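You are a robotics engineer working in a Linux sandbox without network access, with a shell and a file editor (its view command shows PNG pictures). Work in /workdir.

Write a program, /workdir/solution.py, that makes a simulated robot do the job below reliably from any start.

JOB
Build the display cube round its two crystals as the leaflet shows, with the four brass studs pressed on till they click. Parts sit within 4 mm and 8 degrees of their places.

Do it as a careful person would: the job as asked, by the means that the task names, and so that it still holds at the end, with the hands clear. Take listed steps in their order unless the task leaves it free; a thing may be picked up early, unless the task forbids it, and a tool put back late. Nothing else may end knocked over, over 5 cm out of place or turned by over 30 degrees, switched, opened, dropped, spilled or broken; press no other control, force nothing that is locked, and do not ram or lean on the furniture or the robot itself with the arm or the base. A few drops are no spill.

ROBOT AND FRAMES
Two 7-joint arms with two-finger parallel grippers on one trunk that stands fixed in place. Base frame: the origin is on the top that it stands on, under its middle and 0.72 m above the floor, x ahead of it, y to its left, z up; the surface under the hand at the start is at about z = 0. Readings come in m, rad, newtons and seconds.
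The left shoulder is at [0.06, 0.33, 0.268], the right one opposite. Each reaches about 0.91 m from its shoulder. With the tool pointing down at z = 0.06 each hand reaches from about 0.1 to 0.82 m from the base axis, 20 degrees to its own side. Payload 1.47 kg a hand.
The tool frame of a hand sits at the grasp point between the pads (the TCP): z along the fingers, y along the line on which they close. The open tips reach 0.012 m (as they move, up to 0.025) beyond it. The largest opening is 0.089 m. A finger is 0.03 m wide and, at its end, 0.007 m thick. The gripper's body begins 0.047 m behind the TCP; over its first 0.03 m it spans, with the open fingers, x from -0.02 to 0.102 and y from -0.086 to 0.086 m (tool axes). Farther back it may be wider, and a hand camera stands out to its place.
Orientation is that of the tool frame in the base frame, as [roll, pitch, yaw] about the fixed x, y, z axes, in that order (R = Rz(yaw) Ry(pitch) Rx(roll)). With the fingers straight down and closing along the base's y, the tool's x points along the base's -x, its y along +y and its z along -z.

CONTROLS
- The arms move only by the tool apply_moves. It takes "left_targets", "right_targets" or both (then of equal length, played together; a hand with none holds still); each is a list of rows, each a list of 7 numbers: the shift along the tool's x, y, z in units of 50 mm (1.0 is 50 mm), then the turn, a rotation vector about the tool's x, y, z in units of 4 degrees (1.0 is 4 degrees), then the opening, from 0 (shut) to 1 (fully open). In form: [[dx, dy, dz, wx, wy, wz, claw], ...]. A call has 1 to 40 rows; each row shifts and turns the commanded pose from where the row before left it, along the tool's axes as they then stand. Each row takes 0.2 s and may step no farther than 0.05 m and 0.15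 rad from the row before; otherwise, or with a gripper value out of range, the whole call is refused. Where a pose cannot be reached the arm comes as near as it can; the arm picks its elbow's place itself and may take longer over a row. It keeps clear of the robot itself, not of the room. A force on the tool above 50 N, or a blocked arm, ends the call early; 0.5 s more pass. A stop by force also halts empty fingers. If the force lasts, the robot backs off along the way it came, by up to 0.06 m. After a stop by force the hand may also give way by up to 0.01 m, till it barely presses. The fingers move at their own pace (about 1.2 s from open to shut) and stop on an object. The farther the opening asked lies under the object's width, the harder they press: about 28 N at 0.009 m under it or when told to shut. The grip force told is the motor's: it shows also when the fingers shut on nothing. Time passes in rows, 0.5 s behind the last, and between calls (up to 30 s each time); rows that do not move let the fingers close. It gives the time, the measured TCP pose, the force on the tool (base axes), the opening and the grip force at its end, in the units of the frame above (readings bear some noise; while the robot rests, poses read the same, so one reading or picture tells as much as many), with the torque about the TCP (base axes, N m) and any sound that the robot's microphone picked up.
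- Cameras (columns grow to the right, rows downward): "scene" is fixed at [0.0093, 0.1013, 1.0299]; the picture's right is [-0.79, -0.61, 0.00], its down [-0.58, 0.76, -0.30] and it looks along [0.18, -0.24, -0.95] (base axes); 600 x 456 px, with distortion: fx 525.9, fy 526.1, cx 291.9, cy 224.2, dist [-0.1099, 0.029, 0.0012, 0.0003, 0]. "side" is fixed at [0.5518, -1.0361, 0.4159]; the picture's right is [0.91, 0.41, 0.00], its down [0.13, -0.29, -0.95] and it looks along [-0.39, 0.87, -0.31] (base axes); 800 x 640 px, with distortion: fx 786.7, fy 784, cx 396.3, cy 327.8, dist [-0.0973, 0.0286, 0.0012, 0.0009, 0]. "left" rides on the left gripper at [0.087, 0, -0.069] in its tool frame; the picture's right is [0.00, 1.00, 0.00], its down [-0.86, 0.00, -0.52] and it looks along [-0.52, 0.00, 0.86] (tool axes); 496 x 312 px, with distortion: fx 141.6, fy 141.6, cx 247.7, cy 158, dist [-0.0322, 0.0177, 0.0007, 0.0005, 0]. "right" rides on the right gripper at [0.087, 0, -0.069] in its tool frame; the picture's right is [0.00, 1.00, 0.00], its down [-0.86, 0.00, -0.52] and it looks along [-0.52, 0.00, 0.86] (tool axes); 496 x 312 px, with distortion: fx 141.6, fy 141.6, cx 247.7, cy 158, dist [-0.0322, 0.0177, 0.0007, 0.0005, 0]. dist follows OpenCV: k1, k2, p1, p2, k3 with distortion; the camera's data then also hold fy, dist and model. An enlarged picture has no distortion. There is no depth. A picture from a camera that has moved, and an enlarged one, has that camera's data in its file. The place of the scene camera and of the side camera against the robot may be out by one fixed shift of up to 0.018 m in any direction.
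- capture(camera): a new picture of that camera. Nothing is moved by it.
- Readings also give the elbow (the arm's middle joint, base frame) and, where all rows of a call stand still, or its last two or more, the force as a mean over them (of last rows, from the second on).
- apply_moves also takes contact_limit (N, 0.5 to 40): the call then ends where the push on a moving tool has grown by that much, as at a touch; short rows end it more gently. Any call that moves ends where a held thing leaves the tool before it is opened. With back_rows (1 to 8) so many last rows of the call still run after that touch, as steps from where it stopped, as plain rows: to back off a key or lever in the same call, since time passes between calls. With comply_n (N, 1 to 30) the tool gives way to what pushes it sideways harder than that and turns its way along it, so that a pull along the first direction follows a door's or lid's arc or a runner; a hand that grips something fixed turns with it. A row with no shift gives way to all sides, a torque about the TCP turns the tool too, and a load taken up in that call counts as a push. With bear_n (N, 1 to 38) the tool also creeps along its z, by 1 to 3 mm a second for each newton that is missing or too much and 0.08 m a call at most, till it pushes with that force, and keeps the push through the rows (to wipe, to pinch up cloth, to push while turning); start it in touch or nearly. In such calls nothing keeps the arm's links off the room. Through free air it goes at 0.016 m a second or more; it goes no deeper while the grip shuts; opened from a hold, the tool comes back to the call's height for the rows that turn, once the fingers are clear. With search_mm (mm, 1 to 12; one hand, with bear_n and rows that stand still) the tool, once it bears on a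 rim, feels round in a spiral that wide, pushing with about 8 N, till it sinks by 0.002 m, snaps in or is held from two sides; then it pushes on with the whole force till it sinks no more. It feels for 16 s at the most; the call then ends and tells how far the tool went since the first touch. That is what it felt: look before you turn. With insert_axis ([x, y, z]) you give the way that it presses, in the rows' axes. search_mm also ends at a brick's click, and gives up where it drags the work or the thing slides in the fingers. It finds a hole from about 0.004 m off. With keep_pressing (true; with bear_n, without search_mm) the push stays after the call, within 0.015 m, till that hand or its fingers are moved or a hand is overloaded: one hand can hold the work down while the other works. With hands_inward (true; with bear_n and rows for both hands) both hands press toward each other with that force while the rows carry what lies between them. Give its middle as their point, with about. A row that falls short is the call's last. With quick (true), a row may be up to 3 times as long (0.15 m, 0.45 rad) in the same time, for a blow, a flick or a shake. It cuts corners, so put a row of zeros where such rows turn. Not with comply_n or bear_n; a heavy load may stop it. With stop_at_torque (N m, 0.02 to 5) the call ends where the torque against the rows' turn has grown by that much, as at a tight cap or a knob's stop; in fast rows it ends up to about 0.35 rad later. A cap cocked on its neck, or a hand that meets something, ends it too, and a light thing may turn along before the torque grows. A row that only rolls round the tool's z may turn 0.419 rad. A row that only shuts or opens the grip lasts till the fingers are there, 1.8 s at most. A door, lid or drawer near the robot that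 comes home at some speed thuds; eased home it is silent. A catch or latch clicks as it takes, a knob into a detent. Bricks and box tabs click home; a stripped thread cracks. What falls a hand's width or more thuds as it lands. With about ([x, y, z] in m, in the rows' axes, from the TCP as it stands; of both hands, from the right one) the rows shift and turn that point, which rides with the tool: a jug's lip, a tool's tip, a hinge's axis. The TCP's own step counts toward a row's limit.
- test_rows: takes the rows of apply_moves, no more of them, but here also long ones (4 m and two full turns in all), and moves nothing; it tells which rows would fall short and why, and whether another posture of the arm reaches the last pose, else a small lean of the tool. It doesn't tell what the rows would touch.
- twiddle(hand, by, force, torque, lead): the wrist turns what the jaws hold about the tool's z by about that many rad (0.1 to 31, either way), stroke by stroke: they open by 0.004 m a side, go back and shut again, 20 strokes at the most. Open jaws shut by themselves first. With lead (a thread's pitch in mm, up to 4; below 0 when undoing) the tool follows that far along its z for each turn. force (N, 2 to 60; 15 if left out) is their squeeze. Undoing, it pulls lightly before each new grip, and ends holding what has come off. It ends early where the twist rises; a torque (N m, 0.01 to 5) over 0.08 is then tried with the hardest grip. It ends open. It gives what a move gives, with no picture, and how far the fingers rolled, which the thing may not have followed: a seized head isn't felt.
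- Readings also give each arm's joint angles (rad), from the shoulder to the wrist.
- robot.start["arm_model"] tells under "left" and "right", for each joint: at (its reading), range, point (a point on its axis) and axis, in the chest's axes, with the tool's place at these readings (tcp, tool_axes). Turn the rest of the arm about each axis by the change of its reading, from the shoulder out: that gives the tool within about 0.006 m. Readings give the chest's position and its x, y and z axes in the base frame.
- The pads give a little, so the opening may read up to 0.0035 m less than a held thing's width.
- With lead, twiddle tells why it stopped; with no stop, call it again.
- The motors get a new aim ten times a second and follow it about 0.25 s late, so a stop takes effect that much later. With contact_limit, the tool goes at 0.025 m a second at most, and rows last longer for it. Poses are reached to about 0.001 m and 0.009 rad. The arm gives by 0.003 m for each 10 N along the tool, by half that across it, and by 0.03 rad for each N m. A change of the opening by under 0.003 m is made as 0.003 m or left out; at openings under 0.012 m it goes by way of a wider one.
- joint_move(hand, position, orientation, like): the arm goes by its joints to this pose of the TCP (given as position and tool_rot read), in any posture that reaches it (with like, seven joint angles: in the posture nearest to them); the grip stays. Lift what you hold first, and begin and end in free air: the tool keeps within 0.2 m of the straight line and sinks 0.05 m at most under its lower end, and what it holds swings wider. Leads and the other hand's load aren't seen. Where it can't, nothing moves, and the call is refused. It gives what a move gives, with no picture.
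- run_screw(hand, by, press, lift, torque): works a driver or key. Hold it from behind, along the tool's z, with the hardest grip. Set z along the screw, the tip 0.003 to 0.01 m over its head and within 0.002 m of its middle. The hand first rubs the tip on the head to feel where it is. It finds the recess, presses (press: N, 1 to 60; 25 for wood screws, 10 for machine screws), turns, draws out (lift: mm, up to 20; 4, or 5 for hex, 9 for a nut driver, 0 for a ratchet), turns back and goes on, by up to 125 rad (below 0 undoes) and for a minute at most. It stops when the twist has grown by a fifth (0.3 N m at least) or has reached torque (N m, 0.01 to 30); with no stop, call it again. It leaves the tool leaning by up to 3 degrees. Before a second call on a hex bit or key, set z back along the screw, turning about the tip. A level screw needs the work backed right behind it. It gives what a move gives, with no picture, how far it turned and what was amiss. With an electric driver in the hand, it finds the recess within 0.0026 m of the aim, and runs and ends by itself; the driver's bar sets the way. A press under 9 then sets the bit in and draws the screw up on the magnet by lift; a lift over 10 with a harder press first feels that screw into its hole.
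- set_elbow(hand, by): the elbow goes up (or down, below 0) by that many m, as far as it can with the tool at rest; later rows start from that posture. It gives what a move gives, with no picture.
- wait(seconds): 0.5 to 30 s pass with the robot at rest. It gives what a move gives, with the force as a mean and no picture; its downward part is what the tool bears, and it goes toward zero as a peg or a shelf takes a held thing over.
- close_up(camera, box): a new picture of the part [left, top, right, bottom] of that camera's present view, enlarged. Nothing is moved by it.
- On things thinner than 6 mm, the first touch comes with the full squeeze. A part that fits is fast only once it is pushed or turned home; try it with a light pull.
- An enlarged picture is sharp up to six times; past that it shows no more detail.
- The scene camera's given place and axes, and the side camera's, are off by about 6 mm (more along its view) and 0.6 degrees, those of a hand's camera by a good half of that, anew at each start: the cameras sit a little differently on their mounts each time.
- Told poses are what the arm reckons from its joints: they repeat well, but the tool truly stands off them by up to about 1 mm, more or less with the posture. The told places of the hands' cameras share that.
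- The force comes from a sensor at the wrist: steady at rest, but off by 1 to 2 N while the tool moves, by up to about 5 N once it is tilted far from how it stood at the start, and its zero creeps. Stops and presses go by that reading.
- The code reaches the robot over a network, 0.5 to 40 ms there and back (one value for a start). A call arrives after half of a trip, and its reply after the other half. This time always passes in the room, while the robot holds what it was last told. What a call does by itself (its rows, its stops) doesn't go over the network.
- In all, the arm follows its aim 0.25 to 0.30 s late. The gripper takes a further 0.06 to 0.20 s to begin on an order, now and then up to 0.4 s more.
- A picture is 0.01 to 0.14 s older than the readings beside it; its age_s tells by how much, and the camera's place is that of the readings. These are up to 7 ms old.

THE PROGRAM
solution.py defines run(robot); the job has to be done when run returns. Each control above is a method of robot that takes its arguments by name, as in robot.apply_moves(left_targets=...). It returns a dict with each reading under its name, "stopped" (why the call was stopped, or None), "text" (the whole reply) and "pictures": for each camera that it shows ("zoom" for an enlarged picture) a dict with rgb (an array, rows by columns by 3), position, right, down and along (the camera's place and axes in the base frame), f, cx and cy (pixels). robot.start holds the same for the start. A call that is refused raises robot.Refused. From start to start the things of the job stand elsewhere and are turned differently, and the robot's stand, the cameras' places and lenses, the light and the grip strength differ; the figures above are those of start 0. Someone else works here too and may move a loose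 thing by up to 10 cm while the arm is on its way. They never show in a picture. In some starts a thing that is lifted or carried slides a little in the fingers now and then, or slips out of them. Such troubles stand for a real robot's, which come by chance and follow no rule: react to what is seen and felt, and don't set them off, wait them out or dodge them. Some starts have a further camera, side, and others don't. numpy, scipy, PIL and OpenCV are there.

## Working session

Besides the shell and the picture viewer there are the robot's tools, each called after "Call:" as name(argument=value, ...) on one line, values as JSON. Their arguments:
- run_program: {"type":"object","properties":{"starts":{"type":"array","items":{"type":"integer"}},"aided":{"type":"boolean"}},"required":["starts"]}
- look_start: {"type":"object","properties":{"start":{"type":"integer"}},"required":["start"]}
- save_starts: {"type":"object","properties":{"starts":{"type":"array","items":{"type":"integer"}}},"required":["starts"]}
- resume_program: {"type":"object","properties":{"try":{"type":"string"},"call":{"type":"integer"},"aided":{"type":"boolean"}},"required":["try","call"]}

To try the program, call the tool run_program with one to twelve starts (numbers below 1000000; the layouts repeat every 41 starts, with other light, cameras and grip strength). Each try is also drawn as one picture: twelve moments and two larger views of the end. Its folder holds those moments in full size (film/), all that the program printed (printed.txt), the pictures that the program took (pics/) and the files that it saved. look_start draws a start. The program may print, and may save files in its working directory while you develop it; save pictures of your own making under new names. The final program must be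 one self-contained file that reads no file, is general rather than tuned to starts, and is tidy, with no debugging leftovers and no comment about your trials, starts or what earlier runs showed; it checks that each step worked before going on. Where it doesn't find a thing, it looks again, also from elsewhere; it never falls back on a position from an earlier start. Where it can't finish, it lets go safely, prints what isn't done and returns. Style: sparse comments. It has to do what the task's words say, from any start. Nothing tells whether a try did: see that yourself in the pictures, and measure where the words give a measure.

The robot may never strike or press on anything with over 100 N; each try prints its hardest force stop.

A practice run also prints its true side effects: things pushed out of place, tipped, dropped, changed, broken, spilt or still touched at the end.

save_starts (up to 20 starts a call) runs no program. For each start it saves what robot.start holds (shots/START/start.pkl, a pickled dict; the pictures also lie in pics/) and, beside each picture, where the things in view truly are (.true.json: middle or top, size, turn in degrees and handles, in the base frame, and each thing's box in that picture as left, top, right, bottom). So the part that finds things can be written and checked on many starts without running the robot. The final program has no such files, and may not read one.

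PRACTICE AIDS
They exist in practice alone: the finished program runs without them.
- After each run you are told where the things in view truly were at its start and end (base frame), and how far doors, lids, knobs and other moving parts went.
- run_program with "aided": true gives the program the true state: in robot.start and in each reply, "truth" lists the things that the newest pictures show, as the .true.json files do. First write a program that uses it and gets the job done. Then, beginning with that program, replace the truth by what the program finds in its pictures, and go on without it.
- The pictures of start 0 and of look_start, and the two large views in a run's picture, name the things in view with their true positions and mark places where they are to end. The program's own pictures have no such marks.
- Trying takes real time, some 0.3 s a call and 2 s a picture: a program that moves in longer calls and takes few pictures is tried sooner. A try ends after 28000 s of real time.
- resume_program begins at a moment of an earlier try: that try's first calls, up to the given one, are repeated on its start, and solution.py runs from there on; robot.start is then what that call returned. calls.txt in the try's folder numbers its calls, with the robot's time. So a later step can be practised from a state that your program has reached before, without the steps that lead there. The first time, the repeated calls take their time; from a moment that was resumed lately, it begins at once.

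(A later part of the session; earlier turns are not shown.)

```bash
cd /workdir && cat src/e_parts.py src/f_world.py src/h_move.py
```

```text
# ---------------------------------------------------------------- the kit

FLOOR, RIM = .018, .04  # heights of the plinth's top and of its channels
RING_X, RING_Y = .031, -.008
SIDE_X, BACK_Y, TAB_Y = .0782, .0555, .032
GLASS, PANE_HEIGHT, MIRROR_HEIGHT = .005, .1, .112
CLIP_BODY, CLIP_TOP = .016, .03
RACK_FLOOR = .01
SLOTS = [flat(0, .1, np.pi / 2, RACK_FLOOR), flat(-.04, -.05, 0, RACK_FLOOR), flat(.04, -.05, 0, RACK_FLOOR)]
LEAFLET = frame((0, -.0955, 0), rot([1.08, 0, 0]))  # its face: x across, y up the page


def plinth_shape():
    slab = brick(.199, .135, 0, FLOOR)
    channels = [brick(.012, .0976, FLOOR, RIM, x=x) for x in (-SIDE_X, SIDE_X)]
    channels.append(brick(.1366, .012, FLOOR, RIM, y=BACK_Y))
    edges = slab.edges("any", lowest=1)[:4] + [e for c in channels for e in loop(c.rings[1], "bright")]
    for x in (-RING_X, RING_X):
        edges += loop(circle(.0172, .0251, x, RING_Y), "bright") + loop(circle(.0135, .0251, x, RING_Y), "bright", -1)
    return Shape(channels + [slab], edges, .0031)


def crystal_shape(cue, *profile):
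    body = turned(*profile)
    return Shape([body, turned((.0125, 0), (.0125, .009))], body.edges(cue, lowest=1), .002)


def stud_shape():
    body = turned((.00615, 0), (.008, .0021), (.008, .011), (.0055, .0157))
    return Shape([body], body.edges("warm") + loop(body.rings[-1], "any"), .0012)


def clip_shape():
    body = brick(.0132, .02, 0, CLIP_BODY)
    pin = turned((.0025, CLIP_BODY), (.0025, .026), (.0008, CLIP_TOP))
    return Shape([body, pin], body.edges("any", lowest=1) + loop(body.rings[1], "any") + pin.edges("any", lowest=3)
                 + loop(circle(.0008, CLIP_TOP, n=8), "any"), .001)


def pane_shape(length, height, tabs_at=()):
    tabs = [Solid(oblong(GLASS, .012, height, y=y), oblong(GLASS, .012, .1076, y=y), oblong(.003, .01, .1088, y=y))
            for y in tabs_at]
    pane = brick(GLASS, length, .024, height)
    edges = [e for tab in tabs for e in tab.edges("teal", lowest=1)] + loop(pane.rings[1], "teal")
    return Shape(tabs, edges + pane.edges("teal", lowest=2), .002, [pane]) if tabs else Shape([pane], edges, .0025)


def foot_shape(kind):
    pane = brick(GLASS, kind.body[0][1], 0, MIRROR_HEIGHT if kind is MIRROR else PANE_HEIGHT)
    return Shape([pane], pane.edges("teal"), .004, least=12)


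def top_shape():
    pane, knob = brick(.188, .104, 0, GLASS), turned((.008, GLASS), (.01, .01), (.01, .025), (.008, .027))
    edges = pane.edges("teal") + loop(knob.rings[-1], "any")
    edges += [e for x in (-.078, .078) for y in (-TAB_Y, TAB_Y) for e in loop(circle(.0061, GLASS, x, y), "bright", -1)]
    return Shape([knob], edges, .004, [pane])


def rack_shape():
    board = brick(.19, .26, 0, RACK_FLOOR)
    rims = [put(T, oblong(GLASS, *size)) for T, size in zip(SLOTS, ((.13, MIRROR_HEIGHT), *[(.09, PANE_HEIGHT)] * 2))]
    return Shape([board], board.edges("warm") + [e for rim in rims for e in loop(rim, "teal")], .006)


def leaflet_shape():
    page, normal = put(LEAFLET, oblong(.421, .299, 0, y=.1495)), LEAFLET[:3, 2]
    edges = [(a, b, normal, normal, np.cross(b - a, normal), False, "any") for a, b in zip(page, np.roll(page, -1, 0))]
    return Shape([], edges, .012, [Solid(oblong(.42, .193, 0), oblong(.42, .01, .265, y=.05))])


class Kind:
    """body: boxes as size x, size y, from z, to z, rounding; depth: how far the part sinks into its place."""

    def __init__(self, name, shape, body, count=1, depth=0.0, grips=(), spare_grips=()):
        self.name, self.shape, self.body, self.count = name, shape, body, count
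        self.depth, self.grips, self.spare_grips = depth, grips, spare_grips
        self.height = max(b[3] for b in body)
        self.radius = max(np.hypot(b[0] / 2 - b[4], b[1] / 2 - b[4]) + b[4] for b in body)
        self.round = body[0][4] > 0
        self.upright_pane = self.height > .1 > self.radius
        self.lift = max(self.height + (.035 if self.upright_pane else .015), .06)
        self.tilts = (0, .25, -.25, .5) if self.upright_pane else (0, .2, -.2)
        self.base, self.forms, self.lean = self, [self], 0.0

    def may_lie(self, cue, middle, rests, marks=()):
        """Adds the ways in which it rests after a fall (lean and roll, in degrees), as kinds with the foot toward x."""
        body, *others = self.shape.solids
        edges = [*body.edges(cue, not self.round), *(e for solid in others for e in solid.edges("any")), *marks]
        for lean, roll in np.radians(rests):
            R = rot([0, -lean, 0]) @ rz(roll)
            T = frame((middle * np.sin(lean), 0, -(self.shape.corners @ R[2]).min()), R)
            shape = Shape([solid.tipped(T) for solid in self.shape.solids], tipped(T, edges), .0012)
            (x, y, z), inverted = np.abs(shape.corners).max(0), lean > 3
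            grip = Grip(None if inverted else ALONG, 2 * y, .0015, put(T, middle * UP)[2], middle < .01)
            form = Kind(self.name, shape, [(2 * x, 2 * y, 0, z, y * inverted)], grips=[grip])
            form.base, form.lean, form.lift = self, lean, self.lift
            self.forms.append(form)

    def balls(self):
        grids = [np.meshgrid(*[np.linspace(a, b, int((b - a) / .02) + 2)
                               for a, b in ((-x / 2 + r / 2, x / 2 - r / 2), (-y / 2 + r / 2, y / 2 - r / 2),
                                            (z0 + .004, z1))], [.0085]) for x, y, z0, z1, r in self.body]
        return np.vstack([np.stack(g, -1).reshape(-1, 4) for g in grids])


# The hand's yaw on the part (None for any), the part's width there, heights of the finger tips and the grip's middle,
# whether that is always at the fingers' far corner, and how far a tilted hand stays short of the part's middle.
Grip = namedtuple("Grip", "yaw width tips hold corner short", defaults=[False, 0.0])
ACROSS, ALONG = np.pi / 2, 0.0

PLINTH = Kind("plinth", plinth_shape(), [(.2, .136, 0, .025, 0)])
CUBE = Kind("cube", PLINTH.shape, [(.188, .124, 0, .16, 0)])
RACK = Kind("rack", rack_shape(), [(.19, .26, 0, .028, 0)])
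SHEET = Kind("leaflet", leaflet_shape(), [(.42, .193, 0, .265, 0)])
TALL = Kind("tall crystal", crystal_shape("purple", (.01285, .009), (.0144, .0306), (.0122, .0514), (.001, .0697)),
            [(.029, .029, 0, .07, .0145)], 1, .007, [Grip(None, .0285, .016, .033)])
SQUAT = Kind("squat crystal", crystal_shape("warm", (.012, .0093), (.0188, .0212), (.0187, .0315), (.009, .0426)),
             [(.038, .038, 0, .043, .019)], 1, .007, [Grip(None, .0375, .013, .028)])
MIRROR = Kind("mirror", pane_shape(.13, MIRROR_HEIGHT), [(GLASS, .13, 0, MIRROR_HEIGHT, 0)], 1, .02,
              [Grip(ACROSS, GLASS, .076, .096)])
SIDE = Kind("side pane", pane_shape(.09, PANE_HEIGHT, (-TAB_Y, TAB_Y)), [(GLASS, .09, 0, .109, 0)], 2, .022,
            [Grip(ACROSS, GLASS, .066, .086)])
CLIP = Kind("clip", clip_shape(), [(.0132, .02, 0, CLIP_BODY, 0), (.005, .005, 0, CLIP_TOP, .0025)], 4, .009,
            [Grip(ACROSS, .0132, .003, .01), Grip(ALONG, .02, .003, .01)],
            [Grip(None, .005, .018, .024), Grip(ACROSS, .0132, .003, .01, short=.008)])
TOP = Kind("top pane", top_shape(), [(.188, .104, 0, GLASS, 0), (.02, .02, 0, .027, .01)], 1, .014,
           [Grip(ACROSS, .022, .008, .018)], [Grip(None, .022, .008, .018)])
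STUD = Kind("stud", stud_shape(), [(.016, .016, 0, .016, .008)], 4, .009, [Grip(None, .016, .0025, .009)])
TALL.may_lie("purple", .033, [(86, 0), (96, 0)])
SQUAT.may_lie("warm", .026, [(73, 0), (90, 0), (131, 0), (180, 0)])
CLIP.may_lie("any", .008, [(90, 0), (90, 90)])
STUD.may_lie("warm", .0065, [(49, 0), (90, 0), (118, 0), (180, 0)],
             loop(circle(.0055, .0157), "any") + tipped(nudge(np.pi * np.eye(6)[3]), loop(circle(.0033, 0), "bright", -1)))


class Part:
    def __init__(self, kind, pose):
        self.kind, self.pose = kind, pose
        self.placed = False

    @property
    def at(self):
        return self.pose[:3, 3]

    def corners(self):
        return put(self.pose, self.kind.shape.corners)

    def blocks(self):
        T = self.pose
        if self.kind is SHEET:
            return [block(T @ LEAFLET, (0, .14, -.076), (.43, .33, .16))]
        blocks = [block(T, (0, 0, (z0 + z1) / 2), (x, y, z1 - z0), r) for x, y, z0, z1, r in self.kind.body]
        if self.kind is PLINTH:
            blocks += [block(T, (x, 0, RIM / 2), (.012, .097, RIM)) for x in (-SIDE_X, SIDE_X)]
            blocks += [block(T, (0, BACK_Y, RIM / 2), (.136, .012, RIM))]
        return blocks


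def grasp(grip, yaw, tilt):
    """The tool's pose in the part's frame; a tilted hand takes a low part nearer to the fingers' lower corner."""
    R = down(yaw, tilt)
    aside = .009 * (1 if grip.corner else np.clip(tilt / .5, -1, 1) * (grip.hold - grip.tips < .014))
    back = (grip.hold - grip.tips - (.015 - abs(aside)) * np.sin(abs(tilt))) / np.cos(tilt)
    middle = grip.hold * UP - grip.short * unit(R[:, 2] * [1, 1, 0]) * (tilt != 0)
    return frame(middle - R @ vec(-aside, 0, tip_of(grip.width) - back), R)


# ---------------------------------------------------------------- the work place

# tool: the tool in the part's frame; away: the straight way out from there; posture: the arm at that way's far end.
Way = namedtuple("Way", "cost arm grip yaw tilt tool away opening posture")
ROOMY, TIGHT, AWKWARD = range(3)  # how little room a plan makes do with
STEEP = (0, .2, -.2, .35, -.35, .5, -.5, .65, -.65, .8, .95, 1.1)


class Bench:
    """The robot, the things round it, and the ways to reach them."""

    def __init__(self, robot):
        self.robot = robot
        self.arms = left, right = [Arm(robot, name) for name in HANDS]
        left.other, right.other = right, left
        shoulders = [arm.kin.shoulder for arm in self.arms]
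        left.stand = right.stand = self.stand = stand_blocks(shoulders)
        left.guard = right.guard = guard_balls(shoulders)
        self.parts, self.lost, self.builders = [], [], []
        self.rng = np.random.default_rng(0)

    def every(self, kind):
        return [p for p in self.parts if p.kind.base is kind]

    def the(self, kind):
        return next(iter(self.every(kind)), None)

    def holder(self, part):
        return next((arm for arm in self.arms if arm.load and arm.load.part is part), None)

    def shift(self, part, pose):
        """Notes a part's new pose; what is built on the plinth goes along with that."""
        change, part.pose = pose @ inv(part.pose), pose
        for p in self.parts if part.kind is PLINTH else ():
            p.pose = change @ p.pose if p.placed else p.pose

    def blinds(self, view, posture=None):
        """The robot as balls that may hide things from this camera."""
        balls = [[.006 - .224 * z, 0, .1 + z, .034] for z in np.arange(0, .7, .03)]
        balls += [[-.14, 0, .8, .09], [0, 0, .02, .056], [0, 0, .07, .05]]
        balls += [[x, 0, .1, .036] for x in (-.07, -.035, .03, .055)]
        for arm in self.arms:
            x, y, _ = arm.kin.shoulder
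            balls += [[x, y, z, .051] for z in np.arange(.02, .17, .02)] + [[x - .065, y, .025, .04]]
            balls += [[*at, .014] for at in circle(.051, 0, x, y, n=16)]
            balls += list((arm.body(posture)[:len(LINK)] if arm is view.arm else arm.body()) + [0, 0, 0, .008])
            if arm.load:
                load, T = arm.load.part.kind.balls(), view.tool if arm is view.arm else arm.T
                balls += list(np.c_[put(T @ arm.load.pose, load[:, :3]), load[:, 3] + .005])
        balls = np.array(balls)
        return balls[norm(balls[:, :3] - view.T[:3, 3]) > balls[:, 3] + .01]

    def walls(self):
        """Bounds the work place, which lies before the leaflet: what is behind and beside it is kept clear of."""
        blocks = [block(frame(), (-1.35, 0, 0), (2, 6, 4))]
        if self.the(SHEET) is None:
            return blocks + [block(frame(), (1.6, 0, 0), (2, 6, 4)), block(frame(), (0, 1.47, 0), (6, 2, 4))]
        T = self.the(SHEET).pose
        left = min(-.6, put(inv(T), self.arms[0].kin.shoulder)[0] - .14)
        return blocks + [block(T, (0, 1.1, 0), (6, 2, 4)), block(T, (left - 1, 0, 0), (2, 6, 4)),
                         block(T, (1.66, 0, 0), (2, 3, .32)), block(T, (1.55, 0, 0), (2, .26, .62))]

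    def obstacles(self, without=None, above=0.0):
        blocks = [b for p in self.parts if p is not without and not self.holder(p) for b in p.blocks()] + self.walls()
        return [b for b in blocks if inv(b[0])[2, 3] + np.abs(b[0][:3, 2]) @ b[1] > above]

    def resting(self, arm):
        """A folded posture, turned as far out of the other arm's way as the room allows."""
        q = np.tile(vec(0, -.5, 0, 1.9, 0, 1.74, 0), (9, 1))
        q[:, 0] = np.linspace(-1.2, .4, 9)
        space = Space(arm, self.obstacles(), MAX_GAP, alone=True)
        return q[np.argmax(np.minimum(space.room(q), .012))]

    def way(self, arm, part, pose, grip, yaws, tilt, level=ROOMY):
        """The best way for this hand to come in on the part standing at pose, or None."""
        if norm(pose[:2, 3] - arm.kin.shoulder[:2]) > .9:
            return None
        things, other = self.obstacles(part, pose[2, 3] + grip.tips - .001), self.resting(arm.other)
        tools = np.array([grasp(grip, yaw, tilt) for yaw in yaws])
        allowed = [all(norm((T - B)[:3, 3]) > .012 or norm(turn_between(T, B)) > .22 for B in arm.barred)
                   for T in pose @ tools]
        opening, margin = (grip.width + .016, .004) if level == ROOMY else (grip.width + .009, .0015)
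        space = Space(arm, things, opening, margin=margin, other=other)
        free = np.flatnonzero((space.hand_room(pose @ tools) > 0) & allowed)
        for i, q, cost in space.postures(pose @ tools[free], arm.q)[:10]:
            goal = pose @ tools[free[i]]
            slanted = [-goal[:3, 2]] if abs(tilt) > .25 and pose[2, 3] < .005 else []
            for direction in [UP] + slanted:
                away = part.kind.lift * direction
                outside = space.slide(q, moved(goal, away))
                if outside is not None and all(np.abs(outside - bad).max() > .3 for bad in arm.shunned):
                    return Way(cost, arm, grip, yaws[free[i]], tilt, tools[free[i]], away, opening, outside)
        return None

    @staticmethod
    def yaws(yaw, level=ROOMY):
        return np.linspace(0, 2 * np.pi, (12, 36, 72)[level], False) if yaw is None else [yaw, yaw + np.pi]

    def carry_plan(self, part, target, arms, level, relay=False):
        """The best way to pick the part such that the same grip can also set it down at target."""
        kind, best, price = part.kind, None, np.inf
        for tilt in STEEP if relay or level == AWKWARD else kind.tilts:
            for arm in arms:
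                for rank, grip in enumerate([*kind.grips, *(kind.spare_grips if relay else ())]):
                    extra = 2 * abs(tilt) + .5 * rank
                    pick = extra + .4 < price and self.way(arm, part, part.pose, grip, self.yaws(grip.yaw, level),
                                                           tilt, level)
                    if not pick or pick.cost + extra + .2 > price:
                        continue
                    place = self.way(arm, part, target, grip, self.yaws(None if relay else grip.yaw), tilt,
                                     min(level, TIGHT))
                    if place and pick.cost + place.cost + extra < price:
                        best, price = pick, pick.cost + place.cost + extra
        return best

    def free_spots(self, part):
        """Open places on the table, first those that a hand can come to in the most ways."""
        x, y = np.meshgrid(np.arange(-.42, .48, .02), np.arange(-.5, -.14, .02))
        spots = put(self.the(SHEET).pose, np.c_[x.ravel(), y.ravel(), np.full(x.size, .004)])
        things = self.obstacles(part)
        room = np.min([distance(b, spots) for b in things + self.stand], 0) - part.kind.radius
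        folded = np.min([norm(spots[:, :2] - at) for at in ([0, 0], *[a.kin.shoulder[:2] for a in self.arms])], 0)
        worth = np.minimum(room, .06) + .3 * np.minimum(folded, .22) - .05 * norm(spots - self.the(PLINTH).at)
        chosen = []
        for k in np.argsort(-worth):
            if room[k] > .02 and len(chosen) < 12 and all(norm(spots[k] - spots[c]) > .05 for c in chosen):
                chosen.append(k)
        turns = [down(yaw, tilt) for yaw in self.yaws(None)[::2] for tilt in (-.3, 0, .5, .9)]
        spaces = [Space(arm, things, .05, other=self.resting(arm.other)) for arm in self.builders]
        for k in chosen:
            goals = [frame(spots[k] + .03 * UP, R) for R in turns]
            ways = {i for space in spaces for i, _, _ in space.postures(goals, self.resting(self.arms[0]))}
            worth[k] += .15 * len(ways) / len(turns)
        return [flat(*spots[k, :2]) for k in sorted(chosen, key=lambda k: -worth[k])[:6]]

    def in_reach(self, part, level):
        return any(self.way(arm, part, part.pose, grip, self.yaws(grip.yaw, level), tilt, level)
                   for tilt in STEEP for arm in self.arms for grip in [*part.kind.grips, *part.kind.spare_grips])

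    def relay_plan(self, part, target, level):
        """For a part that no one grip can bring to its place: a way to pick it, and a spot to take it from anew."""
        home = part.pose
        for spot in self.free_spots(part) if self.in_reach(part, level) else ():
            part.pose = spot
            onward = self.carry_plan(part, target, self.builders, level)
            part.pose = home
            pick = onward and self.carry_plan(part, spot, self.arms, level, relay=True)
            if pick:
                return pick, spot
        return None, None

    def plan(self, parts, target):
        """One of the parts, a way to pick it, and the spot where it must first be set down, if any."""
        for level in (ROOMY, TIGHT, AWKWARD):
            for part in parts:
                pick = self.carry_plan(part, target, self.builders, level)
                if pick:
                    return part, pick, None
            for part in parts:
                pick, spot = (None, None) if part.kind.upright_pane else self.relay_plan(part, target, level)
                if pick:
                    return part, pick, spot
        raise OutOfReach(parts[0])

    def shift_plan(self, part, spots):
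        """The part, a way to pick it, and one of the spots to take it to."""
        for level in (ROOMY, TIGHT, AWKWARD):
            for spot in spots:
                pick = self.carry_plan(part, spot, self.arms, level, relay=True)
                if pick:
                    return part, pick, spot
        raise OutOfReach(part)

    def turn_plan(self, part):
        """A way to pick a fallen part, and a spot and tilt of the hand at which it will be nearer to upright."""
        (grip,), spots = part.kind.grips, self.free_spots(part)
        tilts = np.linspace(0 if grip.corner else -.42, 1.08, 7)
        turns = {(a, np.clip(b - a, -part.kind.lean, part.kind.lean)) for a in tilts for b in tilts if a != b}
        for start, turn in sorted(turns, key=lambda t: (-round(abs(t[1]), 3), t[1] < 0, abs(t[0]))):
            for level, arm in [(level, arm) for level in (ROOMY, TIGHT, AWKWARD) for arm in self.builders]:
                yaws = self.yaws(None, level) if part.kind.round else [np.pi * (turn < 0)]
                pick = self.way(arm, part, part.pose, grip, yaws, start, level)
                for spot in spots[:3] if pick else ():
                    if self.way(arm, part, spot, grip, self.yaws(None), start + turn):
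                        return part, pick, spot, start + turn
        raise OutOfReach(part)

    def shove_plan(self, part):
        """A stroke of the shut fingertips that pushes a part toward the open: arm, posture above it, start and end."""
        others, radius = self.obstacles(part, part.at[2] + .002), part.kind.radius
        trails = part.at + circle(1, 0, n=16)[:, None] * np.linspace(0, .07, 8)[:, None]
        low, high = (np.min([distance(b, trails + z * UP) for b in others + self.stand], 0) for z in (.008, .08))
        worth = np.minimum(low, .04) + np.minimum(high, .12)
        worth[np.minimum.accumulate(low, 1) < min(low[0, 0], radius) - .001] = 0
        gains = worth[:, 2:] - worth[0, 0] - .1 * norm(trails[:, 2:] - part.at)
        turns = [down(yaw, tilt) for tilt in STEEP for yaw in self.yaws(None, TIGHT)]
        tools = np.array([frame(.003 * UP - R @ fingertip(R), R) for R in turns])
        for aside, k in product((0, .005, -.005), np.argsort(-gains.max(1))[:np.sum(gains.max(1) > 0)]):
            end = trails[k, 2 + gains[k].argmax()]
            heading = unit(end - part.at)
            points = np.linspace(part.at - (radius + .018) * heading, end - .018 * heading, 6)
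            strokes = np.array([frame(p + aside * np.cross(UP, heading)) @ tools for p in points])
            askew = np.abs(np.sin(2 * np.arcsin((tools[:, :3, 1] @ heading).clip(-1, 1))))
            for arm in self.arms:
                before, during = (Space(arm, things, 0, margin=.0015, other=self.resting(arm.other))
                                  for things in (others + part.blocks(), others))
                free = np.flatnonzero(np.min([before.hand_room(strokes[0]), *map(during.hand_room, strokes)], 0) > 0)
                free = free[np.argsort(askew[free] + lean_of(-tools[free].T))[:30]]
                for i, q, _ in sorted(before.postures(strokes[0, free], arm.q), key=lambda f: f[2] + .05 * f[0])[:10]:
                    start, stop = strokes[[0, -1], free[i]]
                    above, there = before.slide(q, moved(start, .06 * UP)), during.slide(q, stop)
                    if above is not None and there is not None and during.slide(there, moved(stop, .06 * UP)) is not None:
                        return arm, above, start, stop, end
        return None


# ---------------------------------------------------------------- moving about

class Mover(Bench):
    def space(self, arm, margin):
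        load = None
        if arm.load:
            load = arm.load.part.kind.balls()
            load[:, :3] = put(arm.load.pose, load[:, :3])
        return Space(arm, self.obstacles(arm.load and arm.load.part), load=load, margin=margin)

    def confirm_hold(self, arm):
        if arm.load and not arm.holding():
            part, arm.load = arm.load.part, None
            part.pose = flat(*arm.T[:2, 3])
            log("  DROPPED", part.kind.name, mm(arm.T), arm.reply["stopped"])  # DEBUG
            raise Lost(part)

    def travel(self, arm, posture):
        """Takes the arm, with what it holds, to this posture by a clear route."""
        for _ in range(4):
            path = (self.space(arm, .012).route(arm.q, posture, self.rng)
                    or self.space(arm, .006).route(arm.q, posture, self.rng))
            if path is None:
                break
            there = arm.swing(path, self.space(arm, .006))
            self.confirm_hold(arm)
            if there:
                return
        arm.shunned.append(posture)
        raise NoWay(f"the {arm.name} arm finds no way")

    def rise(self, arm):
        """Takes the hand straight up from among the things, as far as that is clear."""
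        for height in (.2, .16, .12):
            goal = moved(arm.T, (height - arm.T[2, 3]) * UP)
            if height > arm.T[2, 3] + .01 and self.space(arm, 0).slide(arm.q, goal) is not None:
                arm.glide(goal)
                return

    def make_room(self, arm):
        rest = self.resting(arm.other)
        if np.abs(arm.other.q - rest).max() > .2:
            if Space(arm.other, []).room(rest)[0] < .01:
                self.travel(arm, self.resting(arm))
            self.travel(arm.other, rest)

    def stations(self, arm):
        """Postures from which the camera sees the plinth from all round, from near and far."""
        space = Space(arm, self.obstacles(), MAX_GAP, margin=.012, other=self.resting(arm.other))
        near, over, far = (0, vec(.05, 0, .085)), (.6, vec(0, 0, .15)), (.3, vec(-.05, 0, .29))
        chosen = []
        for k, first in enumerate((near, over, far, near, over, near, far, over)):
            goals = [frame(self.the(PLINTH).at + (RIM + rise) * UP - R @ back, R)
                     for tilt, back in (first, near, over) for rise in (0, .04)
                     for R in [down(k * np.pi / 4 + d, tilt) for d in (0, .3, -.3)]]
            found = space.postures(goals, chosen[-1] if chosen else arm.q)
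            chosen += [min(found, key=lambda f: f[2] + .1 * f[0])[1]] if found else []
        return chosen

    def calibrate(self, arm):
        """Finds how the hand's camera sits on its mount, by looking at the plinth from several sides."""
        plinth = self.the(PLINTH)
        stations = self.stations(arm)
        if len(stations) < 4:
            return
        self.make_room(arm)
        arm.grip(MAX_GAP)
        sights, known, height = [], plinth.pose, 0.0
        for k, posture in enumerate(sorted(stations, key=lambda q: q[6])):
            self.travel(arm, posture)
            view = arm.zoom(round_about(plinth.corners(), .012))
            pose, quality = seek_plinth(view, moved(plinth.pose, height * UP))
            snap("cal", view, (PLINTH.shape, pose))  # DEBUG
            log("cal", arm.name, mm(pose), round(quality, 2))  # DEBUG
            if quality > .7:
                sights.append((view, match(PLINTH.shape, view, pose, .001)))
                plinth.pose, height = flat(*pose[:2, 3], yaw_of(pose)), pose[2, 3]
            elif k > len(sights) or len(stations) == 4:
                raise Lost(plinth)
        spread = vec(.004, .004, .006, .008, .008, .008, .01, .01, .001, .002, .002, .05)

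        def errors(x):
            pose, mount = plinth.pose @ nudge(x[6:] * spread[6:]), nudge(x[:6] * spread[:6])
            return np.concatenate([.3 * x] + [.3 * misfit(v, pose, m, v.told @ mount) for v, m in sights])

        best = least_squares(errors, np.zeros(12), loss="soft_l1", f_scale=.5)
        log("mount", best.x * spread * 1e3, np.median(np.abs(best.fun)) / .3, np.percentile(np.abs(best.fun), 90) / .3)  # DEBUG
        if np.percentile(np.abs(best.fun), 85) > .3 * 1.6:
            raise Lost(plinth)
        arm.mount = best.x[:6] * spread[:6]
        seen = plinth.pose @ nudge(best.x[6:] * spread[6:])
        shift = seen[:3, 3] - known[:3, 3]
        if not self.builders or norm(shift) > .005:
            shift[:2] = 0
        arm.bias = arm.bias + shift
        arm.T, arm.aim = moved(arm.T, -shift), moved(arm.aim, -shift)
        plinth.pose = flat(*(seen[:3, 3] - shift)[:2], yaw_of(seen))
        log("bias", arm.bias * 1e3, mm(plinth.pose))  # DEBUG
        self.builders.append(arm)
```

```bash
cd /workdir && cat src/i_job.py
```

```text
# ---------------------------------------------------------------- handling parts

class Load:
    def __init__(self, part, way, pose):
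        self.part, self.way, self.pose, self.home = part, way, pose, part.pose
        self.across = 1 if way.grip.yaw == ALONG else 0  # the part's axis along which the fingers close
        self.box = self.view = self.taken = None  # a picture of it in the hand, and its pose then
        self.slide, self.fits = 0.0, False
        self.turn = np.eye(4)  # how it is to stand in its place

    def tool_at(self, place, height, aside=(0, 0)):
        """The tool's pose with the part so far above its place, and beside it."""
        return moved(place.pose() @ flat(*aside) @ self.turn @ inv(self.pose), height * UP)


class Handler(Finder):
    def sight(self, arm, part):
        """Measures a loose part from where the hand is; tells whether it is there."""
        kind = part.kind
        view = arm.zoom(round_about(part.corners(), .012))
        turns = [0] if kind.round else np.radians(np.arange(-90, 90, 7.5) if kind is CLIP else [-4, -2, 0, 2, 4])
        reach, give = .012, (.003, .003, 1e-5, 1e-4, 1e-4, 1e-4 if kind.round else .06)
        if kind.upright_pane:
            reach, give = (.01, 0), (.003, 1e-4, 1e-5, 1e-4, .02, .06)
        score, pose = sweep(kind.shape, [view], part.pose, reach, .001, turns)
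        pose, quality = fit(kind.shape, [view], pose, give)
        snap("sight " + kind.name, view, (kind.shape, pose))  # DEBUG
        log("  sight", kind.name, mm(pose), "off", mm(inv(part.pose) @ pose), round(score, 2), round(quality, 2), terr(kind, pose))  # DEBUG
        if quality > .45:
            part.pose = pose
        return quality > .45

    def pick(self, parts, plan):
        """Takes up one of the parts as plan says; gives the arm and the rest of the plan."""
        for _ in range(5):
            part, way, *onward = plan(parts)
            parts, kind, arm = [part], part.kind, way.arm
            log("pick", kind.name, round(np.degrees(kind.lean)), arm.name, way.tilt, way.grip.width, round(way.opening - way.grip.width, 3), "relay" if onward[0] is not None else "", onward[1:], max(a.reply["time"] for a in self.arms))  # DEBUG
            self.make_room(arm)
            arm.grip(way.opening)
            self.travel(arm, way.posture)
            planned = part.pose
            if not self.sight(arm, part):
                arm.barred.append(planned @ way.tool)
                raise Lost(part)
            if norm(planned[:3, 3] - part.at) < .004 and norm(turn_between(planned, part.pose)) < .08:
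                break
        goal = part.pose @ way.tool
        outside = moved(goal, way.away)
        if arm.glide(outside) and arm.glide(goal, contact_limit=6):
            arm.grip(0)
            if kind.round:
                part.pose = part.pose @ flat(0, 0, way.yaw - ACROSS)
            arm.load = Load(part, way, inv(arm.T) @ part.pose)
        log("  gap", arm.gap, arm.force, mm(inv(goal) @ arm.T), arm.reply["stopped"])  # DEBUG
        if not (arm.load and arm.holding()):
            arm.load = None
            arm.barred.append(goal)
            arm.grip(way.opening)
            arm.glide(outside)
            raise Lost(part)
        self.centre_load(arm)
        arm.glide(outside, step=.012)
        log("  lifted", arm.gap, arm.force, arm.reply["stopped"])  # DEBUG
        self.confirm_hold(arm)
        return arm, *onward

    def centre_load(self, arm):
        """The fingers square the part up and centre it; the picture tells where along them it lies."""
        load = arm.load
        kind, side = load.part.kind, load.across
        pose = load.pose.copy()
        pose[1, 3] = 0
        axis = pose[:3, side] * np.sign(pose[1, side])
        if load.way.grip.yaw is not None or kind.round:
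            pose[:3, :3] = rot(np.cross(axis, [0, 1, 0])) @ pose[:3, :3]
        load.box = arm.camera_at(arm.T).box_round(round_about(load.part.corners(), .008))
        load.view = arm.view(load.box)
        give = vec(.001, 1e-5 if kind.upright_pane else .001, 1e-5, 1e-4, 1e-4, 1e-4)
        give[side] = .0005
        seen, quality = fit(kind.shape, [load.view], arm.T @ pose, give)
        snap("grip " + kind.name, load.view, (kind.shape, seen))  # DEBUG
        log("  grip", mm(inv(arm.T @ pose) @ seen), round(quality, 2), terr(kind, seen))  # DEBUG
        load.pose = inv(arm.T) @ seen if quality > .45 else pose
        load.taken = arm.T @ load.pose

    def check_load(self, arm):
        """Notes how far the part has slid in the fingers; of a pane it only tells whether it is as it was."""
        self.confirm_hold(arm)
        load = arm.load
        view = arm.view(load.box)
        slide, alike = slide_between(load.part.kind.shape, load.taken, load.view, view)
        if alike > .3 and not load.part.kind.upright_pane:
            load.pose = inv(arm.T) @ moved(arm.T @ load.pose, (load.slide - slide) * UP)
            load.slide = slide
        snap("load " + load.part.kind.name, view, (load.part.kind.shape, arm.T @ load.pose))  # DEBUG
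        log("  load", round(slide * 1e3, 1), round(alike, 2), arm.gap, terr(load.part.kind, arm.T @ load.pose))  # DEBUG
        return alike > .45 and abs(slide) < .0012

    def check_foot(self, arm):
        """Measures the foot of a pane that hangs from the fingers."""
        kind, pose = arm.load.part.kind, arm.T @ arm.load.pose
        shape, ends = foot_shape(kind), put(pose, np.outer([-.5, .5], [0, kind.body[0][1], 0]))
        view = arm.zoom(ends[[np.argmin(norm(ends - put(arm.T, arm.eye[:3, 3])))]])
        _, seen = sweep(shape, [view], pose, (.001, .009), .0005)
        seen, quality = fit(shape, [view], seen, (.0005, .002, 1e-5, 1e-5, 1e-5, 1e-5), (.001, .0007))
        snap("foot " + kind.name, view, (shape, seen))  # DEBUG
        log("  foot", mm(inv(pose) @ seen), round(quality, 2), terr(kind, seen))  # DEBUG
        if quality > .5:
            arm.load.pose = inv(arm.T) @ seen

    def bring(self, arm, target, any_turn=False, tilt=None):
        """Carries the load to above its place; gives the way in and out there."""
        load = arm.load
        grip, part = load.way.grip, load.part
        self.make_room(arm)
        yaws, tilt = self.yaws(None if any_turn else grip.yaw), load.way.tilt if tilt is None else tilt
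        way = self.way(arm, part, target, grip, yaws, tilt) or self.way(arm, part, target, grip, yaws, tilt, TIGHT)
        if not way:
            raise Stuck(f"the {part.kind.name} can't be brought to its place")
        self.travel(arm, way.posture)
        load.turn = flat(0, 0, way.yaw - (ACROSS if part.kind.round else load.way.yaw))
        return way

    def let_go(self, arm, way):
        load = arm.load
        arm.press(arm.T, 1)
        self.confirm_hold(arm)
        load.part.pose = arm.T @ load.pose
        arm.grip(way.opening)
        arm.load = None
        arm.glide(moved(arm.aim, way.away), step=.012)

    def set_down(self, arm, spot):
        part = arm.load.part
        way = self.bring(arm, spot, any_turn=not part.kind.upright_pane)
        self.check_load(arm)
        goal = spot @ arm.load.turn @ inv(arm.load.pose)
        arm.glide(moved(goal, (.026 if part.kind.upright_pane else .008) * UP), contact_limit=6)
        arm.glide(moved(goal, -.005 * UP), step=.001, contact_limit=3)
        log("  set down", mm(inv(spot @ arm.load.turn) @ arm.T @ arm.load.pose), arm.force, arm.reply["stopped"])  # DEBUG
        self.let_go(arm, way)
        part.pose = flat(*part.at[:2], yaw_of(part.pose), spot[2, 3])

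    def stand_up(self, part):
        """Turns a fallen part toward upright, about the line on which the fingers close, and sets it down."""
        arm, spot, tilt = self.pick([part], lambda _: self.turn_plan(part))
        way = self.bring(arm, spot, True, tilt)
        self.confirm_hold(arm)
        goal = spot @ way.tool
        goal = moved(goal, -put(goal @ arm.load.pose, part.kind.shape.corners)[:, 2].min() * UP)
        arm.glide(moved(goal, .012 * UP), contact_limit=6)
        arm.glide(moved(goal, -.005 * UP), step=.001, contact_limit=3)
        log("  stood", mm(inv(goal) @ arm.T), arm.force, arm.reply["stopped"])  # DEBUG
        snap("stood", arm.view(arm.load.box), (part.kind.shape, arm.T @ arm.load.pose))  # DEBUG
        self.let_go(arm, way)
        part.pose = flat(*part.at[:2])
        raise Lost(part)

    def shove(self, part):
        """Pushes a small part that no hand can take toward the open; failing that, allows the failed grips again."""
        stroke = part.kind.base in SMALL and self.shove_plan(part)
        if not stroke:
            if not any(arm.shunned or arm.barred for arm in self.arms):
                raise Trouble(f"no hand can take the {part.kind.name}")
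            for arm in self.arms:
                arm.shunned, arm.barred = [], []
            return
        arm, posture, start, stop, end = stroke
        log("shove", part.kind.name, arm.name, mm(part.pose), mm(start), mm(stop))  # DEBUG
        self.make_room(arm)
        arm.grip(0)
        self.travel(arm, posture)
        if arm.glide(start, contact_limit=5) and arm.glide(stop, step=.004, contact_limit=6):
            part.pose = moved(part.pose, end - part.at)
            arm.glide(moved(stop, .004 * unit((start - stop)[:3, 3])))
        log("  shoved", mm(arm.T), arm.force, arm.reply["stopped"])  # DEBUG
        arm.glide(moved(arm.aim, .06 * UP), step=.012)
        raise Lost(part)

    def put_aside(self, arm):
        """Sets the load down again: a pane in its slot, anything else on an open spot or where it came from."""
        load = arm.load
        for spot in ([] if load.part.kind.upright_pane else self.free_spots(load.part)) + [load.home]:
            try:
                return self.set_down(arm, spot)
            except (Stuck, NoWay):
                continue
        raise Trouble(f"there is nowhere to put the {load.part.kind.name}")


# ---------------------------------------------------------------- the job

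class Place:
    """Where one part belongs: on the part of another place, or midway between several."""

    def __init__(self, kind, bases, offset):
        self.kind, self.bases, self.offset = kind, bases, offset
        self.part, self.clicked = None, False

    def holds(self, part):
        off = inv(self.pose()) @ part.pose
        square = self.kind.round or abs(wrap(yaw_of(off), np.pi)) < .12
        return part.kind is self.kind and norm(off[:2, 3]) < .004 and abs(off[2, 3]) < .004 and lean_of(off) < .04 and square

    def pose(self):
        poses = [base.part.pose @ self.offset for base in self.bases]
        at = np.array([T[:3, 3] for T in poses])
        if len(poses) == 1:
            return flat(*at[0, :2], yaw_of(poses[0]), at[0, 2])
        along = at[2:].mean(0) - at[:2].mean(0)
        return flat(*at.mean(0)[:2], np.arctan2(along[1], along[0]), at[:, 2].mean())


class Job(Handler):
    def __init__(self, robot):
        super().__init__(robot)
        self.ground = ground = Place(PLINTH, [], None)
        self.unseated = None
        sides = [Place(SIDE, [ground], flat(x, 0, 0, FLOOR)) for x in (-SIDE_X, SIDE_X)]
        clips = [Place(CLIP, [side], flat(0, y, 0, PANE_HEIGHT)) for side in sides for y in (-TAB_Y, TAB_Y)]
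        self.places = [Place(TALL, [ground], flat(-RING_X, RING_Y, 0, FLOOR)),
                       Place(SQUAT, [ground], flat(RING_X, RING_Y, 0, FLOOR)),
                       Place(MIRROR, [ground], flat(0, BACK_Y, np.pi / 2, FLOOR)), *sides, *clips,
                       Place(TOP, clips, flat(0, 0, 0, CLIP_BODY)),
                       *[Place(STUD, [clip], flat(0, 0, 0, CLIP_BODY + GLASS)) for clip in clips]]

    def measure(self, arm, part, view, reach):
        """Measures the plinth, or a part that is already on it; tells whether it was seen."""
        kind, screens, windows = part.kind, self.screens(part), (.0015, .001, .0007)
        give = {PLINTH: vec(.001, .001, 1e-5, 1e-5, 1e-5, .005), SIDE: vec(.0005, .001, 1e-5, 1e-5, .015, .005),
                CLIP: vec(.002, .002, 1e-5, 1e-5, 1e-5, .02), TOP: vec(.002, .002, .001, .005, .005, .01)
                }.get(kind, vec(.001, .001, .001, .01, .01, 1e-5 if kind.round else .01))
        if kind.upright_pane and abs(put(inv(part.pose), view.T[:3, 3])[0]) < .03:
            give[1], reach = 1e-5, (reach, 0)
        pose, quality = fit(kind.shape, [view], part.pose, give, windows, screens)
        _, start = sweep(kind.shape, [view], part.pose, reach, .001, screens=screens)
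        other, merit = fit(kind.shape, [view], start, give, windows, screens)
        if merit > quality + .12:
            pose, quality = other, merit
        snap("measure " + kind.name, view, (kind.shape, pose))  # DEBUG
        log("  measure", kind.name, mm(inv(self.the(PLINTH).pose) @ pose), round(quality, 2), terr(kind, pose))  # DEBUG
        if quality > .4:
            self.shift(part, pose)
        return quality > .4

    def measure_bases(self, arm, place):
        view = arm.zoom(round_about(np.vstack([base.part.corners() for base in place.bases]), .005))
        for base in place.bases:
            self.measure(arm, base.part, view, .003)

    def height_left(self, arm, place):
        self.confirm_hold(arm)
        log("  at", mm(inv(place.pose() @ arm.load.turn) @ arm.T @ arm.load.pose), arm.force, arm.gap)  # DEBUG
        return (arm.T @ arm.load.pose)[2, 3] - place.pose()[2, 3]

    def feel_foot(self, arm, place):
        """Touches both ends of the channel with a pane's foot, which tells how the pane hangs in the fingers."""
        load, depth, aside, touches = arm.load, place.kind.depth, .012, []
        arm.glide(moved(arm.aim, max(depth + .045 - self.height_left(arm, place), 0) * UP))
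        height = depth + .045
        for along in (-aside, aside):
            arm.glide(load.tool_at(place, height, (0, along)), contact_limit=6)
            arm.glide(load.tool_at(place, depth - .008, (0, along)), step=.0015, contact_limit=3)
            touches.append(self.height_left(arm, place))
            height = touches[0] + .013
            arm.glide(load.tool_at(place, touches[-1] + .013, (0, along)))
        turn = (touches[0] - touches[1]) / (place.kind.body[0][1] - 2 * aside + .004)
        grip = frame(load.way.grip.hold * UP)
        swing = frame(R=rot([turn * (abs(turn) > .012) * np.sign(load.turn[0, 0]), 0, 0]))
        load.pose = load.pose @ grip @ swing @ inv(grip) @ frame((depth - np.mean(touches)) * UP)
        load.view, load.taken = arm.view(load.box), arm.T @ load.pose
        log("  felt", np.round(touches, 4), round(np.degrees(turn), 1), terr(place.kind, load.taken))  # DEBUG

    def lower_pane(self, arm, place):
        """Lowers a pane into its channel, moving away from an end that it comes down on."""
        load, depth, along = arm.load, place.kind.depth, 0.0
        for n, across in enumerate(.001 * vec(0, 0, 0, 0, 0, 1, -1, 0, 1, -1)):
            if not self.check_load(arm) or n in (4, 7):
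                self.feel_foot(arm, place)
                along = 0.0
            arm.glide(load.tool_at(place, depth + .018, (across, along)), contact_limit=6)
            self.check_foot(arm)
            self.measure_bases(arm, place)
            arm.settle(load.tool_at(place, depth + .016, (across, along)))
            mouth = place.pose()[:3, 3] + depth * UP
            unburdened, hanging = arm.force, arm.twist_about(mouth)
            arm.glide(load.tool_at(place, -.003, (across, along)), step=.001, contact_limit=3)
            arm.bear_down(load.tool_at(place, 0, (across, along)), 4, unburdened)
            if self.height_left(arm, place) < depth - .009:
                return True
            twist = (arm.twist_about(mouth) - hanging) @ place.pose()[:3, 0]
            along -= .0012 * np.sign(twist) * (abs(twist) > .04)
            log("  MISSED", twist, along)  # DEBUG
            arm.glide(moved(arm.aim, .03 * UP), step=.005)
        return False

    def lower_part(self, arm, place):
        """Lowers a part into its ring or onto its tab or pins, trying round about if it doesn't go down."""
        load, kind = arm.load, place.kind
        play = .0035 if kind is STUD else .002

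        def short():
            if self.height_left(arm, place) > play:
                self.check_load(arm)
            return self.height_left(arm, place)

        for aside in .0013 * vec([0, 0], [0, 0], [0, 1], [0, -1], [1, 0], [-1, 0], [0, 2], [0, -2], [2, 0], [-2, 0]):
            self.check_load(arm)
            arm.glide(load.tool_at(place, kind.depth + .018, aside), contact_limit=6)
            self.check_load(arm)
            self.measure_bases(arm, place)
            arm.settle(load.tool_at(place, kind.depth + .016, aside))
            unburdened, goal = arm.force, load.tool_at(place, -.003, aside)
            arm.glide(goal, step=.001, contact_limit=3)
            if short() < kind.depth - .002 or kind in SMALL:
                for force in (4, 7):
                    goal = arm.bear_down(goal, force, unburdened)
                if short() > play + .001 and kind in SMALL:
                    arm.feel_in(10)
                if short() < play:
                    return True
            log("  MISSED")  # DEBUG
            arm.glide(moved(arm.aim, .015 * UP), step=.005)
        return False

    def fit_in(self, arm, place):
        part, plinth = arm.load.part, self.the(PLINTH)
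        kind = part.kind
        way = self.bring(arm, place.pose())
        if not self.measure(arm, plinth, arm.zoom(plinth.corners()), .006):
            arm.shunned.append(way.posture)
            raise Lost(plinth)
        arm.heard = ""
        if not (self.lower_pane if kind.upright_pane else self.lower_part)(arm, place):
            arm.glide(arm.load.tool_at(place, kind.lift), step=.012)
            raise Stuck(f"the {kind.name} doesn't go in")
        self.let_go(arm, way)
        part.pose = moved(part.pose, (place.pose()[2, 3] - part.at[2]) * UP)
        place.clicked = "snap" in arm.heard
        if not self.measure(arm, part, arm.zoom(round_about(part.corners(), .01)), .003) and not kind.upright_pane:
            raise Lost(part)
        self.finish(arm, part, place)

    def finish(self, arm, part, place):
        if part.kind.upright_pane:
            self.inspect(arm, part, place)
        if part.kind is STUD and not place.clicked:
            self.click_home(arm, part)
        part.placed, place.part = True, part

    def inspect(self, arm, pane, place):
        """Looks at a pane from the side, to see that it stands square in its channel and where along it."""
        plinth = self.the(PLINTH)
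        sides = [down(yaw_of(pane.pose) + a + b, tilt) for b in (0, .4, -.4) for tilt in (0, .3, -.3) for a in (0, np.pi)]
        goals = [frame(pane.at + .06 * UP - R @ vec(-.025, 0, .135), R) for R in sides]
        found = self.space(arm, .012).postures(goals, arm.q)
        if not found:
            return
        arm.grip(MAX_GAP)
        self.travel(arm, min(found, key=lambda f: f[2] + .05 * f[0])[1])
        self.measure(arm, plinth, arm.zoom(plinth.corners()), .003)
        view, shape, screens = arm.zoom(round_about(pane.corners(), .015)), pane.kind.shape, self.screens()
        seat = place.pose() @ flat(0, 0, np.pi * (abs(wrap(yaw_of(pane.pose) - yaw_of(place.pose()))) > 1))
        pose, quality = fit(shape, [view], seat, (.0003, .002, 1e-5, 1e-5, .015, .005), screens=screens)
        _, start = sweep(shape, [view], moved(seat, .011 * UP), .012, .002, np.radians(range(-14, 15, 2)), screens, (1, 2))
        other, merit = fit(shape, [view], start, (.0003, .002, .002, .03, .01, .005), (.003, .002, .001, .0007), screens)
        snap("inspect", view, (shape, pose))  # DEBUG
        log("  inspect", mm(inv(seat) @ pose), round(quality, 2), terr(pane.kind, pose), mm(inv(seat) @ other), round(merit, 2))  # DEBUG
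        if merit > max(quality + .15, .45) and (lean_of(other) > .05 or other[2, 3] > seat[2, 3] + .005):
            pane.pose = other
            raise Stuck(f"the {pane.kind.name} isn't down in its channel")
        if quality > .4:
            pane.pose = pose

    def click_home(self, arm, stud):
        """Presses the stud on with the shut fingertips."""
        R, above, arm.heard = arm.aim[:3, :3], arm.aim, ""
        for _ in range(2):
            pose = frame(stud.at + STUD.height * UP - R @ fingertip(R), R)
            arm.grip(0)
            arm.glide(moved(pose, .012 * UP))
            arm.glide(moved(pose, -.004 * UP), step=.002, contact_limit=4)
            log("  touch", mm(inv(pose) @ arm.T), arm.force)  # DEBUG
            for force in (7, 13, 19, 25, 31, 36):
                arm.press(pose, force)
                log("  press", force, mm(inv(pose) @ arm.T), arm.force)  # DEBUG
                if "snap" in arm.heard:
                    break
            arm.press(pose, 1)
            arm.glide(above)
            arm.grip(.04)
            self.measure(arm, stud, arm.zoom(round_about(stud.corners(), .01)), .003)
            if "snap" in arm.heard:
                return
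        raise Stuck("the stud doesn't click")

    def fetch(self, place):
        """Takes up a part for this place, or does what has to come before that."""
        target = place.pose()
        loose = sorted((p for p in self.every(place.kind) if not p.placed), key=lambda p: norm(p.at - target[:3, 3]))
        fallen = [p for p in loose if p.kind.lean]
        if place.holds(loose[0]) and loose[0] is not self.unseated:
            _, way, _ = self.plan(loose[:1], target)
            self.make_room(way.arm)
            self.travel(way.arm, way.posture)
            self.finish(way.arm, loose[0], place)
        elif fallen:
            self.stand_up(fallen[0])
        else:
            arm, spot = self.pick(loose, lambda parts: self.plan(parts, target))
            arm.load.fits = spot is None
            if spot is not None:
                self.set_down(arm, spot)

    def clear_site(self):
        """Moves a small part that the walls would put out of reach to an open spot; tells whether there was one."""
        for part in self.every(CLIP) + self.every(STUD):
            self.parts.append(Part(CUBE, self.the(PLINTH).pose))
            spots = [] if part.kind.lean or self.in_reach(part, TIGHT) else self.free_spots(part)
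            self.parts.pop()
            if spots and self.in_reach(part, AWKWARD):
                self.set_down(*self.pick([part], lambda _: self.shift_plan(part, spots)))
                return True
        return False

    def hints(self, part, place):
        """Where a part that has just been lost is likely to be."""
        near = part.kind is place.kind and norm((part.at - place.pose()[:3, 3])[:2]) < .03
        return [place.pose()] if near else [part.pose] if part.kind.base in SMALL else []

    def step(self, place):
        arm = next((a for a in self.arms if a.load), None)
        if self.lost and (arm is None or self.lost[0].kind is PLINTH):
            self.find_again(self.hints(self.lost[0], place))
        elif arm and (self.lost or not arm.load.fits):
            self.put_aside(arm)
        elif arm:
            self.fit_in(arm, place)
        elif all(part.placed for part in self.every(place.kind)):
            self.look_for(place.kind)
        else:
            try:
                if not (place.kind in (TALL, MIRROR) and self.clear_site()):
                    self.fetch(place)
            except OutOfReach as trouble:
                self.shove(trouble.part)

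    def build(self):
        self.prepare()
        self.ground.part = self.the(PLINTH)
        for place in self.places:
            for _ in range(24):
                try:
                    self.step(place)
                except Lost as trouble:
                    log("LOST", trouble)  # DEBUG
                    tell(self.robot, trouble.part.kind.name)  # DEBUG
                    self.lost += [trouble.part] * (trouble.part not in self.lost)
                except Stuck as trouble:
                    log("TROUBLE", trouble)  # DEBUG
                    self.unseated = min(self.every(place.kind), key=lambda p: norm(p.at - place.pose()[:3, 3]))
                    for arm in self.arms:
                        if arm.load:
                            arm.load.fits = False
                except NoWay as trouble:
                    log("TROUBLE", trouble)  # DEBUG
                if place.part:
                    break
            else:
                raise Trouble(f"the {place.kind.name} doesn't get to its place")

    def stand_back(self):
        """Sets down what a hand still holds and takes both hands away."""
        for arm in sorted(self.arms, key=lambda a: a.load is None):
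            try:
                if arm.load:
                    self.put_aside(arm)
                self.rise(arm)
                self.make_room(arm.other)
            except Trouble as trouble:
                print(trouble)


def run(robot):
    robot = Spy(robot)  # DEBUG
    job = Job(robot)
    try:
        job.build()
    except (Trouble, robot.Refused) as trouble:
        print("stopped:", trouble)
    job.stand_back()
    left = [place.kind.name for place in job.places if place.part is None]
    print("not done: " + ", ".join(left) if left else "the cube is built")
```

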